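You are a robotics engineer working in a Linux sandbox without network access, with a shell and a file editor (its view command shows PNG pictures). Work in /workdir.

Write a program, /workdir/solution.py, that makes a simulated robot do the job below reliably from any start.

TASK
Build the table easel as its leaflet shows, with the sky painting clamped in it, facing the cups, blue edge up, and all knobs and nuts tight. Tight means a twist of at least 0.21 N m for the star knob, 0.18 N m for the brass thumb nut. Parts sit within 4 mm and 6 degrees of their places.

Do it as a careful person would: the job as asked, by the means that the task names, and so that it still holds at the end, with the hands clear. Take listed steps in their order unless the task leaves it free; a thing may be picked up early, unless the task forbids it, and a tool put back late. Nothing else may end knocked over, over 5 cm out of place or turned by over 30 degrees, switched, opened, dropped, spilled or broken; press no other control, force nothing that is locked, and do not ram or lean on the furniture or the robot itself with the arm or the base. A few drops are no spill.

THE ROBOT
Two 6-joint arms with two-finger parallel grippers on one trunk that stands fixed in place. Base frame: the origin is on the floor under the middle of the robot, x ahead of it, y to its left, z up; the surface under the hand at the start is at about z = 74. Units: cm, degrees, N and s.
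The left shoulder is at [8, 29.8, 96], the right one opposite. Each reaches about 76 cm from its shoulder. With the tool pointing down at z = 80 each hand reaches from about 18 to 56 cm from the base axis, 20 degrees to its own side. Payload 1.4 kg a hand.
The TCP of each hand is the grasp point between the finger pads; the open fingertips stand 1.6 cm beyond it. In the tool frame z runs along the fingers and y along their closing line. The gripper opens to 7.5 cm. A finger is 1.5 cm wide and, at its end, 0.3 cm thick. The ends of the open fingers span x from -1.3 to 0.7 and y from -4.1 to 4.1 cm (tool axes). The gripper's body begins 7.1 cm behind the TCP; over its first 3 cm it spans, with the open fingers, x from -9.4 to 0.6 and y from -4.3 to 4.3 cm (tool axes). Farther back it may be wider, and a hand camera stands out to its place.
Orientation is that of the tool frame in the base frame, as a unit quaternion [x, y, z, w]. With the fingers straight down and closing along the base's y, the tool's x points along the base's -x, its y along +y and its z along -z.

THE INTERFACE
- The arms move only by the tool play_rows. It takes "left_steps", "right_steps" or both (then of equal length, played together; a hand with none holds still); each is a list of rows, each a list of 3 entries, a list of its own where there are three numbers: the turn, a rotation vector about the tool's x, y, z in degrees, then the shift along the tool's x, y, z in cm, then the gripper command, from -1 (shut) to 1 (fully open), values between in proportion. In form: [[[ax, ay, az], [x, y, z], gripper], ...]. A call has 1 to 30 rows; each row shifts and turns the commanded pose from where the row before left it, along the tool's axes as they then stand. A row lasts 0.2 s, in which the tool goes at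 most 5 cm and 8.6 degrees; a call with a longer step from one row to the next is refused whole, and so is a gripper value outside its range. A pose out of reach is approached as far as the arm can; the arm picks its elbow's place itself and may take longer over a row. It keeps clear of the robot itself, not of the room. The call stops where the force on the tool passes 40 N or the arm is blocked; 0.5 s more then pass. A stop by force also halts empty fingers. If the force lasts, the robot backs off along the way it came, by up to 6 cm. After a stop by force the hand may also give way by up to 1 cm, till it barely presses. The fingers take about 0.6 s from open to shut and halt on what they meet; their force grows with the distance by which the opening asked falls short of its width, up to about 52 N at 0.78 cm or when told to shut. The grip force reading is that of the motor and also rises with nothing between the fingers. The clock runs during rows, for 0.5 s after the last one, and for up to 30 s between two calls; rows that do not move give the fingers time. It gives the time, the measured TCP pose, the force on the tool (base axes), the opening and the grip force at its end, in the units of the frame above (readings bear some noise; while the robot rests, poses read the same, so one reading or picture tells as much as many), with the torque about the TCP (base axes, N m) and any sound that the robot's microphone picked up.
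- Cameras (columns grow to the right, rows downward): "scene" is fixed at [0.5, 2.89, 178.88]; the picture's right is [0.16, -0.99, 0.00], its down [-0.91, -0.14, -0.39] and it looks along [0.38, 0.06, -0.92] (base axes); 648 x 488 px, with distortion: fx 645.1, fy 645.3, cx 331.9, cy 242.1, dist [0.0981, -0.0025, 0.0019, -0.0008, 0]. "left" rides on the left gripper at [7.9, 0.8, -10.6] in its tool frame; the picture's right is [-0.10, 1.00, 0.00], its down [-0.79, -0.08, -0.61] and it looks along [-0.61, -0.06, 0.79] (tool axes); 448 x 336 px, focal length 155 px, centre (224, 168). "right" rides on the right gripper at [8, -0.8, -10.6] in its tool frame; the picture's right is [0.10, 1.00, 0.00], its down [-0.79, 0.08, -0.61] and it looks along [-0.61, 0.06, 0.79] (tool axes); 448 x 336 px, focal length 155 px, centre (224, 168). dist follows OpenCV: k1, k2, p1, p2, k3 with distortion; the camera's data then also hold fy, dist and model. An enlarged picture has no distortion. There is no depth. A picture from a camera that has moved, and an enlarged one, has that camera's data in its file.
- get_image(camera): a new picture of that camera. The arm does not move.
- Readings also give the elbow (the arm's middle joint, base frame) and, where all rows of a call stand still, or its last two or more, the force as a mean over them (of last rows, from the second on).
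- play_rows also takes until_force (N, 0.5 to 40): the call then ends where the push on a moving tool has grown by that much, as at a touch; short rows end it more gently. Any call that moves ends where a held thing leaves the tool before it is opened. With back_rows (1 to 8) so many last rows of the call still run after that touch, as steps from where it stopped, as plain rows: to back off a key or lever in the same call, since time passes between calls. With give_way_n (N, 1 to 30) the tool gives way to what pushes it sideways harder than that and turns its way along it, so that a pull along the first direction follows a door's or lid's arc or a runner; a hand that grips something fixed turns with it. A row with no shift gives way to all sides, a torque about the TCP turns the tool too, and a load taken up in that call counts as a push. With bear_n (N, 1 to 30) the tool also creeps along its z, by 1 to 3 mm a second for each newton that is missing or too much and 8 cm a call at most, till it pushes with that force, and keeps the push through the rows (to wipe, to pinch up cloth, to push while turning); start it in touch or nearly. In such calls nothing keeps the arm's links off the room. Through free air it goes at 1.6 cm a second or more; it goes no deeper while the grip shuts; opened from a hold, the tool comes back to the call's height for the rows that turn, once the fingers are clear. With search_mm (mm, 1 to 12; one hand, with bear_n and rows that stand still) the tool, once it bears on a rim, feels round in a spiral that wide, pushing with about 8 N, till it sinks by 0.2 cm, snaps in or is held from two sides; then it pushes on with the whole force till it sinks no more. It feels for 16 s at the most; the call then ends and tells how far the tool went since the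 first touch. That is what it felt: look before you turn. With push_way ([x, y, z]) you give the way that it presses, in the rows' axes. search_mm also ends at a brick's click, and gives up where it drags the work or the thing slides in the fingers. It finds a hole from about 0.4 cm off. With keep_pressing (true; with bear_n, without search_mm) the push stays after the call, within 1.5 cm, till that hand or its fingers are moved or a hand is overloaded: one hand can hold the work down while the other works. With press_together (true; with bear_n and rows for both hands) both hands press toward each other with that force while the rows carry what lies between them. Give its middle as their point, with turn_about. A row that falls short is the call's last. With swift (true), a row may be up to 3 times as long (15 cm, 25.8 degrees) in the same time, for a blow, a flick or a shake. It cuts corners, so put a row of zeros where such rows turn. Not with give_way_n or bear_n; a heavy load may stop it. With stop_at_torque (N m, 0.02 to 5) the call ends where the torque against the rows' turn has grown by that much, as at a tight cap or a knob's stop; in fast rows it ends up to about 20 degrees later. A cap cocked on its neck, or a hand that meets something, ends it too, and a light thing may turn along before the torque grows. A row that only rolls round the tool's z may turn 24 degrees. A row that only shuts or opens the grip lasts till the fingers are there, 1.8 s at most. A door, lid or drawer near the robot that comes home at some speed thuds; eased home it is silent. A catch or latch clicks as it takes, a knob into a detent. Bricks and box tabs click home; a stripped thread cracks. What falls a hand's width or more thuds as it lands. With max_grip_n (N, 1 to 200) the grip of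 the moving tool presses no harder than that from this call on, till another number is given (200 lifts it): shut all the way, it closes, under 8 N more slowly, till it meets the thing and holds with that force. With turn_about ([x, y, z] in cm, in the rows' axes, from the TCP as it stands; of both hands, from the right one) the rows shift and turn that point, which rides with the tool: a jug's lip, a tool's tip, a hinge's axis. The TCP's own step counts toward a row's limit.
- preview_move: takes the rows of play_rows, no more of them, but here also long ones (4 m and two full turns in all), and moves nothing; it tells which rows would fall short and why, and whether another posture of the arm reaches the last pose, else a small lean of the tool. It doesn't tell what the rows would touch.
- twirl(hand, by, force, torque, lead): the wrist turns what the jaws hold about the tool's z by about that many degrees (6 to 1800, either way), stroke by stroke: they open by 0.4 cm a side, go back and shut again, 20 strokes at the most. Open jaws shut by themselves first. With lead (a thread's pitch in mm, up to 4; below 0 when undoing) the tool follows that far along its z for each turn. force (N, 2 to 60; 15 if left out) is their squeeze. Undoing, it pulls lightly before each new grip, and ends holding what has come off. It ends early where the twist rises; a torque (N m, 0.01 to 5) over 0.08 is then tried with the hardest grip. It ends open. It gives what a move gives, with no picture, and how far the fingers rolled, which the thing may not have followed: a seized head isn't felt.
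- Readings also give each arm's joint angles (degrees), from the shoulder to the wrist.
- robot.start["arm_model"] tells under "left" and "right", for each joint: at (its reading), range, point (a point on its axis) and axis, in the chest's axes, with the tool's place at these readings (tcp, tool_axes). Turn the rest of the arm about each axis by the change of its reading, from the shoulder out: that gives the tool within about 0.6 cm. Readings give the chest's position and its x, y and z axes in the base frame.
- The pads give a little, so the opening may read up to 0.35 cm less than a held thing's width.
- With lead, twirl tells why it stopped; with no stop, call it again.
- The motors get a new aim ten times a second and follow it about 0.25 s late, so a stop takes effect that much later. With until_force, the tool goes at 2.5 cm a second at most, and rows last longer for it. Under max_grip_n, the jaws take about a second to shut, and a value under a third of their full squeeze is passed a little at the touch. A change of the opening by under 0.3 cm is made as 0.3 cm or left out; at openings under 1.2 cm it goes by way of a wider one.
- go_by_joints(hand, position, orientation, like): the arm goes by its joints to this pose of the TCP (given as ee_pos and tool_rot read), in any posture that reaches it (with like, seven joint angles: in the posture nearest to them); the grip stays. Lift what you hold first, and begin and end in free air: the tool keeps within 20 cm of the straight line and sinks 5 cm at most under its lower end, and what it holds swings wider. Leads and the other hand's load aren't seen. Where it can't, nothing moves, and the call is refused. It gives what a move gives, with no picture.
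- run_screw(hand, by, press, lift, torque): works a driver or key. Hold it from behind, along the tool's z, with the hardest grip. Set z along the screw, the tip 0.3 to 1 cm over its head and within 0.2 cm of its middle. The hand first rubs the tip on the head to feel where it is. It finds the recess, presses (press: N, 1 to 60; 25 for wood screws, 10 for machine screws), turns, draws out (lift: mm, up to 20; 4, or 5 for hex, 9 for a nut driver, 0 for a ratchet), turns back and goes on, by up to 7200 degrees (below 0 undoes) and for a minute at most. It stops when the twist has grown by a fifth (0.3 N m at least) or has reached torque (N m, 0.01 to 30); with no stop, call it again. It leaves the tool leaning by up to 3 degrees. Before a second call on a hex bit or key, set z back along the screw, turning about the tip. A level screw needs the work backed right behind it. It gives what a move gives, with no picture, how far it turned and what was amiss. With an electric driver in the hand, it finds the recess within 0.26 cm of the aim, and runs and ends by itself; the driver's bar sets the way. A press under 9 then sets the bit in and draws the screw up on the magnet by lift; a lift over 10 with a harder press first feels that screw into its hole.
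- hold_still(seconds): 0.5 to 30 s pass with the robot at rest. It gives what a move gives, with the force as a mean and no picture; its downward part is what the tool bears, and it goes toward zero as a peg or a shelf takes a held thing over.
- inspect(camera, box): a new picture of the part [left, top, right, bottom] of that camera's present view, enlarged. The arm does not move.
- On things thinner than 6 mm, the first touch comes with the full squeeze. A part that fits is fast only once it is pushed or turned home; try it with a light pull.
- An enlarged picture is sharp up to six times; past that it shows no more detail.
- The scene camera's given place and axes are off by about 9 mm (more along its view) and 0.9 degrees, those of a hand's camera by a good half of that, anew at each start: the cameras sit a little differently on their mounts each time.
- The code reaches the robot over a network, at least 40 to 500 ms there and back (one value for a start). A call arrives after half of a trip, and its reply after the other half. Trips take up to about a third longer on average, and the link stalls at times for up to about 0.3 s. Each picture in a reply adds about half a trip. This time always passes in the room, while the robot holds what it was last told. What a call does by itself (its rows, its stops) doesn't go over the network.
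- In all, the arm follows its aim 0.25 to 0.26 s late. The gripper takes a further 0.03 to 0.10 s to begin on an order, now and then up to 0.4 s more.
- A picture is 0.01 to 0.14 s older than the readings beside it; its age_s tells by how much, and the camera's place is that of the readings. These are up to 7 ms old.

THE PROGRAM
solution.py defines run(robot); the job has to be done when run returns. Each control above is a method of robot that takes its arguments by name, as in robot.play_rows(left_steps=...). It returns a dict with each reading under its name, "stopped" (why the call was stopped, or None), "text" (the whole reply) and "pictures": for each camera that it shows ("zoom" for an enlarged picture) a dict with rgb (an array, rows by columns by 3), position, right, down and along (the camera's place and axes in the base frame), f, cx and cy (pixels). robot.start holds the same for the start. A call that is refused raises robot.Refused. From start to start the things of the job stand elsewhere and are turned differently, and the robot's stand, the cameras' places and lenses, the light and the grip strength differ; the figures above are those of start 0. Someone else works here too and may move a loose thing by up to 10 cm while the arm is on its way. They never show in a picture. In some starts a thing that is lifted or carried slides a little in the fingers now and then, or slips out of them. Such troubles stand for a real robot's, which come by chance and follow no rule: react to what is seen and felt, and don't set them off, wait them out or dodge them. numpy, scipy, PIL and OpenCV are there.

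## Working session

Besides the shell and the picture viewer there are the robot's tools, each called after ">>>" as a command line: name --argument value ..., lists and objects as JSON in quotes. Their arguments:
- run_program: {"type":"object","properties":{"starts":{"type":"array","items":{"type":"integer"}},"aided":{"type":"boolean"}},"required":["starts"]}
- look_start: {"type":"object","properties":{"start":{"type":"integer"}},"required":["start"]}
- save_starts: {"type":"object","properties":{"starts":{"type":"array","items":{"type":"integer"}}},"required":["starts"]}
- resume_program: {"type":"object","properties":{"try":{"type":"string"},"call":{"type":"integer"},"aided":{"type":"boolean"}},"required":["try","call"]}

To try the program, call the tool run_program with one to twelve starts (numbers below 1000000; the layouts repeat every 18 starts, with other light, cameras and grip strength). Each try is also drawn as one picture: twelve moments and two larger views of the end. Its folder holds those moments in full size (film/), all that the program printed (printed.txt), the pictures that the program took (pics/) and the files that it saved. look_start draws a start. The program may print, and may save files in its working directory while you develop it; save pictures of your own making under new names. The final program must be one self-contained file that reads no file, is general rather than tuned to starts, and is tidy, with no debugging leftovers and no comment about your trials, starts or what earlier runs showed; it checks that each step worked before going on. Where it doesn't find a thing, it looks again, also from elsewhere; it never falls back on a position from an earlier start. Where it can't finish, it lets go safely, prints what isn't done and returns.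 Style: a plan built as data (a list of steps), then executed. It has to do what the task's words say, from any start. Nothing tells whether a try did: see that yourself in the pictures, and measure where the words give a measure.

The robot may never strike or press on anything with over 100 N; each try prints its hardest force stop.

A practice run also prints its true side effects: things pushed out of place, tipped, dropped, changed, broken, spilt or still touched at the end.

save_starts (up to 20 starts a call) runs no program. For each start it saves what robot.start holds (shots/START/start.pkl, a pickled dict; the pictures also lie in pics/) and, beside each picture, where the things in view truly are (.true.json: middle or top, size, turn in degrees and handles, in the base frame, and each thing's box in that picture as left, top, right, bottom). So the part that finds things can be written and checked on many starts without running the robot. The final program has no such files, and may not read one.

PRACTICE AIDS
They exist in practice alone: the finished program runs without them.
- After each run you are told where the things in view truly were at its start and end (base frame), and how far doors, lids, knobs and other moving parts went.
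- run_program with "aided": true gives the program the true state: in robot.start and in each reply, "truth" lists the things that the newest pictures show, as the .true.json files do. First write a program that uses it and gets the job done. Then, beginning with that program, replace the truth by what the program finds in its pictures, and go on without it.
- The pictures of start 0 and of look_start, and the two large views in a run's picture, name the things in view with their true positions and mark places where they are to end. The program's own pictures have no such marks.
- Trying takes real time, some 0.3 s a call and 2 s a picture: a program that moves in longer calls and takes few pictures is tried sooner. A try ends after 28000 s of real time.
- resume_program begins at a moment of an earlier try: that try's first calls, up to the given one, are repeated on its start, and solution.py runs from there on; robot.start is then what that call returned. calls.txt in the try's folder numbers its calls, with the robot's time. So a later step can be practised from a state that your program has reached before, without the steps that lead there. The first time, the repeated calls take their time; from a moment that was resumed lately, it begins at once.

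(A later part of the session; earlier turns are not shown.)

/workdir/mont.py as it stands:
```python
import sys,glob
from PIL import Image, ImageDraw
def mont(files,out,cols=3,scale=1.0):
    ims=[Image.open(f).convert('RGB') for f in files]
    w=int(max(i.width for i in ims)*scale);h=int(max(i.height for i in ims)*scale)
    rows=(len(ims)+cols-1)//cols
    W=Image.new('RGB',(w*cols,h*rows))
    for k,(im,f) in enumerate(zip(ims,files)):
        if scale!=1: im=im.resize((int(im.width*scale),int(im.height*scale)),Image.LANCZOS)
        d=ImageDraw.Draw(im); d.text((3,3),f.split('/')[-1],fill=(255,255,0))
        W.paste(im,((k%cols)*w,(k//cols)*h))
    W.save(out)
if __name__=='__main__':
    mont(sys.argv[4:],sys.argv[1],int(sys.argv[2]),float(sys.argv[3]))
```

```bash
cd /workdir; cat src/g_find.py | sed -n 1,135p; sed -n 10,47p src/c_parts.py
```

```text
# ---------------------------------------------------------------- finding things in pictures

# Tints are the logarithms of red / green, blue / green and green, less those of the mat: the usual ones and their spread.
MAT = [((0, 0, 0), (0.035, 0.05, 0.8))]
PALE_WOOD = [((0.28, -0.12, 0.05), (0.07, 0.1, 0.35))]
DARK_WOOD = [((0.32, -0.06, -0.5), (0.1, 0.1, 0.4))]
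BRASS = [((0.3, -0.65, -0.3), (0.12, 0.25, 0.5)), ((0.12, -0.1, 0.35), (0.06, 0.2, 0.15))]
BLACK = [((0.11, 0.11, -0.75), (0.06, 0.07, 0.4))]
STEEL = [((0.105, 0.1, -0.1), (0.04, 0.05, 0.8))]
WHITE = [((0.12, 0.11, 0.25), (0.05, 0.07, 0.3)), ((0.14, 0.09, 0.5), (0.08, 0.1, 0.2))]
Face = collections.namedtuple("Face", "tint height length width holes")
FACES = {"base": Face(PALE_WOOD, BOARD, 25, 14.5, [(x, STUD_Y, BOARD + 0.4) for x in both(STUD_X)]),
         "beam": Face(DARK_WOOD, BEAM, 24, 4, []),
         "ledge": Face(PALE_WOOD, LEDGE, 21, 5.6, [(x, LEDGE_Y + 0.3, LEDGE) for x in both(POST_X)]),
         "clamp": Face(DARK_WOOD, 2.3, 15, 5.8, [(x, CLAMP_Y + 0.3, 2.3) for x in both(POST_X)]),
         "upright": Face(PALE_WOOD, 1.8, 1.8, 23.6, [(0, -0.9, CROSS_HOLE)]),
         "rail": Face(PALE_WOOD, 1.2, 13.6, 2.4, []),
         "painting": Face(WHITE, 13.8, 18, 1.8, []),
         "cup": Face(STEEL, 3.0, 4.2, 4.2, []),
         "knob": Face(BLACK, 1.4, 3, 3, []),
         "nut": Face(BRASS, 1.4, 2.6, 2.6, []),
         "peg": Face(STEEL, 4.7, 1.3, 1.3, [])}
REST = {kind: np.eye(4) for kind in FACES} | {"upright": shift(0, -11.8, 0.9) @ turn(X, -90)}
# How a part may lie, the usual way first: the painting comes in a holder, and a peg may topple.
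STANCES = {kind: [(face, REST[kind])] for kind, face in FACES.items()}
STANCES["painting"].insert(0, (FACES["painting"], shift(z=HOLDER_FLOOR)))
STANCES["peg"].append((Face(STEEL, 1.2, 1.2, 4.6, []), shift(0, -2.7, 0.7) @ turn(X, -90)))
CELL = 0.4
AREA = np.stack(np.meshgrid(np.arange(10, 80, CELL), np.arange(-50, 62, CELL), indexing="ij"), -1)


def likeness(tints, usual):
    return np.max([np.exp(-0.5 * np.square((tints - np.float32(mean)) / np.float32(spread)).sum(-1)) for mean, spread in usual], 0)


class Sight(View):
    """A view that is kept for later, with its camera and the robot fixed as they stood."""

    def __init__(self, view, robot):
        self.__dict__.update(view.__dict__, camera=Body("camera", None, view.camera.T), charts={})
        self.robot = [body if body.shape is STAND else Body("robot", body.shape, body.T) for body in robot
                      if body.kind != "lens" or body.parent is not view.camera.parent]
        self.blind = self.cover(self.robot)
        levels = np.log(cv2.GaussianBlur(self.rgb, (0, 0), 0.8).astype(np.float32) + 6)
        self.tints = np.dstack([levels[..., 0] - levels[..., 1], levels[..., 2] - levels[..., 1], levels[..., 1]])
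        green = self.tints[::3, ::3][(self.tints[::3, ::3] * (1, 1, -1) < (-0.05, -0.01, -4.3)).all(-1)]
        self.tints -= np.median(green, 0) if len(green) > 200 else np.float32((-0.12, -0.1, 5.2))
        self.mat = likeness(self.tints, MAT)

    def cover(self, bodies):
        """The pixels in which these bodies hide the table, and a rim round them."""
        U = np.stack(np.meshgrid(*(np.arange(2, n, 4) for n in self.size)), -1)
        hidden = self.hidden(self.ground(U, TABLE).reshape(-1, 3), bodies).reshape(U.shape[:2])
        return cv2.resize(cv2.dilate(hidden.astype(np.uint8), np.ones((3, 3))), tuple(self.size), interpolation=cv2.INTER_NEAREST) > 0

    def sample(self, image, P):
        """What an image of this view has at the points, and how sharply it shows them: not at all where it doesn't."""
        Q = apply(inv(self.camera.T), P)
        U = self.project(Q)
        u, v = np.moveaxis(np.clip(U + 0.5, 0, self.size - 1).astype(int), -1, 0)
        sharp = np.minimum(self.f[0] * Q[..., 2] / (Q * Q).sum(-1), 4.5) ** 2
        return image[v, u], sharp * (self.inside(U, 1) & (Q[..., 2] > 2) & ~self.blind[v, u])


def mean_over(sights, images, P, unseen):
    total, weight = unseen, 1.0
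    for sight, image in zip(sights, images):
        values, sharp = sight.sample(image, P)
        total, weight = total + values * sharp, weight + sharp
    return total / weight


def level(z, grid=AREA):
    return np.dstack([grid, np.full(grid.shape[:2], TABLE + z)])


def candidates(face, sights, others):
    """Poses on the table at which a patch of the right size and tint lies, the likeliest first, with their scores."""
    chart = mean_over(sights, [likeness(sight.tints, face.tint) for sight in sights], level(face.height), 0.25)
    if others:
        taken = distances(level(1.0).reshape(-1, 3), others) < 0.2
        chart[taken.reshape(chart.shape)] = 0.0
    mats = [sight.mat for sight in sights]
    chart *= 1 - mean_over(sights, mats, level(face.height), 0.2)
    if face.length == face.width:
        chart -= np.maximum(*(cv2.morphologyEx(chart, cv2.MORPH_OPEN, np.ones(strip)) for strip in ((1, 25), (25, 1))))
    bare = mean_over(sights, mats, level(0), 0.2).astype(np.float32)
    n = math.ceil(math.hypot(face.length, face.width) / 2 / CELL) + 8
    offsets = np.stack(np.meshgrid(*[np.arange(-n, n + 1) * CELL] * 2, indexing="ij"), -1)
    yaws = [0] if face.length == face.width else range(0, 180, 3)
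    scores = []
    for yaw in yaws:
        off = np.abs(offsets @ turn(Z, yaw)[:2, :2])
        out = np.linalg.norm(off, axis=2) - face.width / 2 if len(yaws) == 1 else (off - (face.length / 2, face.width / 2)).max(2)
        inner, rim = np.clip(0.5 - out / CELL, 0, 1), np.clip(1.5 - np.abs(out - 0.8) / CELL, 0, 1)
        round_about = (np.abs(out - 1.8) < 1.2).astype(float)
        contrast = cv2.filter2D(chart.astype(np.float32), -1, inner / inner.sum() - 0.8 * rim / rim.sum())
        scores.append(contrast * np.minimum(1, cv2.filter2D(bare, -1, round_about / round_about.sum()) / 0.35))
    best, way = np.max(scores, 0), np.argmax(scores, 0)
    peaks = np.argwhere((best == cv2.dilate(best, np.ones((7, 7)))) & (best > 0.1))
    peaks = sorted(map(tuple, peaks), key=lambda peak: -best[peak])
    return [(best[peak], on_table(*AREA[peak], yaws[way[peak]])) for peak in peaks]


def blueness(sights, T):
    """How much bluer a painting at T is in front near its top than near its foot."""
    P = apply(T, [(x, -0.9, z) for z in (11.5, 3.5) for x in (-6, -3, 0, 3, 6)])
    facing = [sight for sight in sights if apply(inv(T), sight.camera.T[:3, 3])[1] < -4]
    blue = mean_over(facing, [sight.tints[..., 1] for sight in facing], P, np.zeros(len(P)))
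    return float(np.median(blue[:5]) - np.median(blue[5:]))


def try_at(body, riders, T, rest, sights, others, rng):
    """Fit the body, with what rides on it, to the sights that show it best, beginning at T. Returns its support."""
    body.local = T @ rest
    P = apply(body.T, body.shape.cloud(3.0))
    best = sorted(((sight.sample(sight.blind, P)[1].mean(), k) for k, sight in enumerate(sights)), reverse=True)[:5]
    shown = [sights[k] for sharp, k in best if sharp > 0.2]
    wide = np.clip(np.ptp(body.shape.corners, axis=0).max() / 12, 0.4, 1.2)
    alone = len({tuple(sight.camera.T[:3, 3]) for sight in sights}) == 1
    fit(shown, [body] + riders, {body: play((2 * alone, 2 * alone, 2), (wide, wide, alone))}, others + riders, rng=rng)
    each = np.array([(0, 0)] + [sight.support(part, others + riders + [body]) for sight in shown for part in [body] + riders])
    found = body.local @ inv(rest)
    body.local = on_table(*(T if alone else found)[:2, 3], heading(found)) @ rest
    return each[:, 0] @ each[:, 1] / (each[:, 1].sum() + 10)


def find(body, riders, sights, others, rng, near=None):
    """Search the sights for the body and leave it at its likeliest place. Returns how good a find that is."""
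    best, firm = (0.0, body.local), [other for other in others if is_small(body) or not is_small(other)]
    stances, faced = STANCES[body.kind][:1 if near is None else None], near is not None and body.kind == "painting"
    for face, rest in stances[int(near[2, 3] < TABLE + 0.4):][:1] if faced else stances:
        found = [(score, T) for score, T in candidates(face, sights, others) if near is None or gap_between(near, T)[0] < 26]


def part_shapes():
    base = Shape().block(both(12.5), both(7.25), (0.05, BOARD - 0.03))
    beam = Shape().block(both(12), both(2), (0, BEAM))
    ledge = Shape().bar(both(10.5), [(2.8, 0), (2.8, LEDGE), (-1.8, LEDGE), (-1.8, 3.97), (-2.8, 3.97), (-2.8, 0)])
    ledge.box(both(10.5), both(2.8), (0, LEDGE)).box(both(10.5), (-2.8, -1.8), (0, 3.97))
    clamp = Shape().bar(both(7.5), [(2.9, 0), (2.9, 2.3), (-2.9, 2.3), (-2.9, 0), (-2.25, 0), (-2.25, 0.7), (2.25, 0.7), (2.25, 0)])
    clamp.box(both(7.5), both(2.9), (0.7, 2.3)).box(both(7.5), (-2.9, -2.25), (0, 0.7)).box(both(7.5), (2.25, 2.9), (0, 0.7))
    rail = Shape().block(both(6.8), both(1.2), (0, 1.2))
    post = Shape().block(both(0.9), both(0.9), (0.23, 22.9)).frame(both(0.6), both(0.6), POST_TOP).frame(both(0.76), both(0.76), 0)
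    for taper in (((0.9, 0.23), (0.76, 0)), ((0.9, 22.9), (0.6, POST_TOP))):
        post.solid([(a * w, b * w, z) for a in (-1, 1) for b in (-1, 1) for w, z in taper])
    post.barrel(0, 0, (POST_TOP, POST_TIP - 0.1), 0.3).ring((0, 0, POST_TIP - 0.1), 0.28)
    for k in (-1, 1):
        base.barrel(k * STUD_X, STUD_Y, (BOARD, STUD_TOP - 0.15), 0.39).ring((k * STUD_X, STUD_Y, STUD_TOP - 0.15), 0.37)
        base.ring((k * WELL_X, WELL_Y, BOARD - 0.03), 2.12)
        beam.ring((k * STUD_X, 0, BEAM), 0.5).frame(both(0.93, k * POST_X), both(0.93), BEAM)
        ledge.frame(both(0.93, k * POST_X), both(0.93, LEDGE_Y), LEDGE)
        clamp.frame(both(0.93, k * POST_X), both(0.93, CLAMP_Y), 2.3)
        rail.ring((k * POST_X, 0, 1.2), 0.56)
        post.ring((0, k * 0.9, CROSS_HOLE), 0.41, X, Z)
        for j in (-1, 1):
            post.line((k * 0.9, j * 0.9, 22.9), (k * 0.6, j * 0.6, POST_TOP))
    peg = Shape().barrel(0, 0, (0, 0.25), 0.27, 0.39).barrel(0, 0, (0.25, PEG_SHANK), 0.39).ring((0, 0, 0.01), 0.27)
    peg.barrel(0, 0, (PEG_SHANK, PEG_LENGTH - 0.05), 0.7).ring((0, 0, PEG_SHANK), 0.7).ring((0, 0, PEG_LENGTH - 0.04), 0.66)
    cup = Shape().barrel(0, 0, (0, 3.3), 2.04, 2.07).ring((0, 0, 3.36), 2.17).ring((0, 0, 0.03), 2.04)
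    nut = Shape().barrel(0, 0, (0.6, 1.4), 1.28).barrel(0, 0, (0, 0.6), 0.73)
    nut.ring((0, 0, 0.6), 1.28).ring((0, 0, 1.4), 1.28).ring((0, 0, 1.5), 0.31)
    knob = Shape().barrel(0, 0, (0.48, 1.45), 1.5).barrel(0, 0, (0, 0.48), 0.8)
    knob.ring((0, 0, 0.48), 1.5).ring((0, 0, 1.5), 1.47).ring((0, 0, 1.5), 0.4)
    painting = Shape().block(both(8.97), both(0.89), (0, 12.97))
    return {"base": base, "beam": beam, "knob": knob, "upright": post, "peg": peg, "ledge": ledge,
            "painting": painting, "clamp": clamp, "rail": rail, "nut": nut, "cup": cup}


SHAPES = part_shapes()
HOLDER_FLOOR = 0.8
```

```bash
cd /workdir; sed -n 135,160p src/g_find.py; python mont.py tmp/m.png 3 1.0 runs/050_start247/pics/072_right.png runs/050_start247/pics/074_right.png $(ls runs/050_start247/pics/*_left.png | sort -V | sed -n 16p) $(ls runs/050_start248/film/* | tail -1) $(ls runs/050_start248/pics/*.png | sort -V | awk -F/ '{split($4,a,"_"); if (a[1]>=1131 && a[1]<=1141) print}' | tail -5);  awk '/STEP 20 /{p=1} p' runs/050_start248/log.txt | grep -E "#11(2[5-9]|3[0-4]) " | cut -c1-200; awk '/STEP 20 /{p=1} p' runs/050_start248/log.txt | grep -E "#10(4[5-9]|5[0-7]) " | grep -v study | cut -c1-200; grep -E "again|TROUBLE" runs/050_start248/log.txt | tail -12 | cut -c1-120;  awk '/STEP 5/{p=1} p' runs/050_start242/log.txt | grep "again" | cut -c1-110 | tail -3
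```

```text
        found = [(score, T) for score, T in candidates(face, sights, others) if near is None or gap_between(near, T)[0] < 26]
        two_ended = face.holes or body.kind == "painting" or rest[2, 2] < 0.5
        for score, T in found[:20]:
            if 0.85 + score / 3 < best[0] and score < found[0][0]:
                break
            for yaw in (180 * (T[:3, 0] @ near[:3, 0] < 0),) if faced else (0, 180) if two_ended else (0,):
                merit = try_at(body, riders, T @ turn(Z, yaw), rest, sights, others, rng) + score / 3
                if near is not None:
                    merit -= gap_between(near, body.local)[0] / 250
                if face.holes and not riders:
                    tints = [sight.sample(sight.tints, apply(body.T, face.holes)) for sight in sights]
                    filled = sum(likeness(tint, face.tint) @ sharp for tint, sharp in tints)
                    merit -= 0.15 * filled / (1 + sum(sharp.sum() for _, sharp in tints))
                if body.kind == "painting" and not faced:
                    merit += np.clip(blueness(sights, body.T), -0.3, 0.3) - 0.3
                if clearance(apply(body.T, body.shape.cloud(1.0)), firm, floor=0) < -0.4:
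                    merit = 0.0
                note("try", body.kind, round(float(score), 2), round(float(merit), 2), fmt(body.T))
                best = max(best, (merit, body.local), key=lambda item: item[0])
    body.local = best[1]
    return best[0]


def opened(mask, size):
    """The mask without what is narrower than the size."""
    return binary_opening(mask, np.ones((size, size)))
2163 #1125   study 351 clamp 0.89/402 upright 0.70/141 upright 0.93/30 rail 0.91/544 painting 0.78/68 nut 0.64/135 nut 0.76/50
2163 #1125 seen 1.38 [0.37 0.04 1.38] [ 0.1 -1.5 -0.1] [36.02  5.68 74.  ] [  0.    0.  -50.3]
2166 #1126   play r 5  [ 42.     3.96 104.25] F [-1.8, -2.1, -2.3] M [0.03, -0.01, 0.04] gap 2.38 
2169 #1127   play r 10  [ 41.97   3.86 103.98] F [0.1, 1.5, 1.0] M [0.02, -0.01, 0.02] gap 2.38 
2172 #1128   play r 10  [ 41.98   3.81 103.98] F [3.4, 4.3, 1.5] M [-0.04, 0.05, 0.0] gap 2.38 
2173 #1129   play r 10  [ 42.33   4.03 104.68] F [1.0, -0.1, 1.1] M [-0.04, 0.02, 0.04] gap 0.0 heard: thud | stopped in row 4 (right hand): the held thing left the tool; the commanded pose is now the
2174 #1130   play r 1  [ 42.31   4.04 104.68] F [-0.2, 0.2, 0.4] M [-0.01, -0.03, 0.0] gap 3.9 heard: thud
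2176 #1131   play r 7  [ 42.37   4.05 108.77] F [-3.8, -2.9, -2.9] M [0.03, -0.02, -0.02] gap 3.9 
2176 #1134   study 352 clamp 0.90/347 upright 0.76/54 upright 0.48/27 rail 0.95/526 painting 0.09/22 nut 0.30/258 nut 0.83/120 robot 1.00/46 robot 0.76/68
2176 #1134   study 353 upright 0.57/21
2176 #1134 seek upright 0.46875 0.64
2176 #1134   study 354 nut 0.42/257
2176 #1134 seek nut 0.24242424242424243 0.42528735632183906
2176 #1134 seated right nut [-0.25  0.25  1.51] [ 0.1 -0.  90. ] 0.42528735632183906 0.42528735632183906 []
2176 #1134 watch 1.17 [ 50.18  15.49 110.7 ] [ 66.7 115.6 -31.1] [ 1.21 23.01  9.69]
2039 #1045   play r 12  [ 41.49   3.5  103.49] F [-3.9, -3.5, -1.9] M [0.08, -0.06, 0.01] gap 2.42 
2039 #1045 entry [ 0.14 -0.49] 0.5999999999999985 0.8213025142613191 [0.22 0.01 0.82] [ 0.1 -0.8  0. ]
2039 #1048 seek upright 0.6194690265486725 0.6194690265486725
2039 #1048 seen 0.8 [ 0.05 -0.02  0.8 ] [ 0.1 -0.9 -0. ] [36.12  5.63 74.  ] [  0.    0.  -50.2]
2044 #1049   play r 8  [ 41.76   3.89 103.45] F [-4.1, -3.6, 3.9] M [0.01, 0.02, 0.02] gap 2.42 
2044 #1049 down 0.4 [ 0.01 -0.03  0.75] [-0.  -0.9 -0.2]
2044 #1052 seek upright 0.49572649572649574 0.6746987951807228
2044 #1052 seen 0.76 [-0.66 -0.19  0.76] [-0.  -1.  -0.5] [36.31  5.77 74.  ] [  0.    0.  -49.8]
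2047 #1053   play r 1  [ 41.85   3.9  103.16] F [-3.3, -2.6, -1.7] M [-0.04, 0.01, -0.01] gap 3.92 heard: thud
2049 #1054   play r 6  [ 38.94   1.32 103.  ] F [3.7, 3.1, 2.3] M [-0.04, 0.02, 0.02] gap 3.92 
2049 #1057 seek nut 0.35564853556485354 0.35564853556485354
2049 #1057 seated right nut [-0.01  0.49  0.76] [ 0.  0. 90.] 0.35564853556485354 0.35564853556485354 []
2049 #1057 watch 0.9 [ 43.45  17.88 110.7 ] [ 33.9 126.4 -15.8] [-10.46  20.54   9.69]
2244 #1169 again nut 0.24 [62.29  1.6  74.  ] [0. 0. 0.] [42.35  4.34 74.  ] [ -0.    0.  -50.4]
2249 #1171 again nut 0.22 [62.29  1.61 74.  ] [0. 0. 0.] [42.35  4.34 74.  ] [ -0.    0.  -50.4]
2258 #1174 again nut 0.24 [62.28  1.61 74.  ] [0. 0. 0.] [42.35  4.34 74.  ] [ -0.    0.  -50.4]
2264 #1176 again nut 0.24 [62.29  1.61 74.  ] [0. 0. 0.] [42.35  4.34 74.  ] [ -0.    0.  -50.4]
2268 #1178 again nut 0.28 [61.91  1.9  74.  ] [0. 0. 0.] [42.35  4.34 74.  ] [ -0.    0.  -50.4]
2272 #1180 again nut 0.28 [61.91  1.91 74.  ] [0. 0. 0.] [42.35  4.34 74.  ] [ -0.    0.  -50.4]
2278 #1181 TROUBLE mount the nut is nowhere to be seen 
2278 #1181 TROUBLE mount no hand can bring the nut to its seat 
2278 #1181 TROUBLE mount no hand can bring the nut to its seat 
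2337 #1199 TROUBLE mount no hand can bring the nut to its seat 
2337 #1199 TROUBLE mount no hand can bring the nut to its seat 
2337 #1199 TROUBLE mount no hand can bring the nut to its seat 
1296 #547 again base 0.0 [42.28 18.93 74.  ] [  0.    0.  -85.8] [42.28 18.93 74.  ] [  0.    0.  -85.8]
1304 #549 again base 0.0 [42.28 18.92 74.  ] [  0.    0.  -85.7] [42.28 18.93 74.  ] [  0.    0.  -85.8]
1311 #551 again base 0.0 [42.29 18.93 74.  ] [  0.    0.  -85.8] [42.28 18.93 74.  ] [  0.    0.  -85.8]
```

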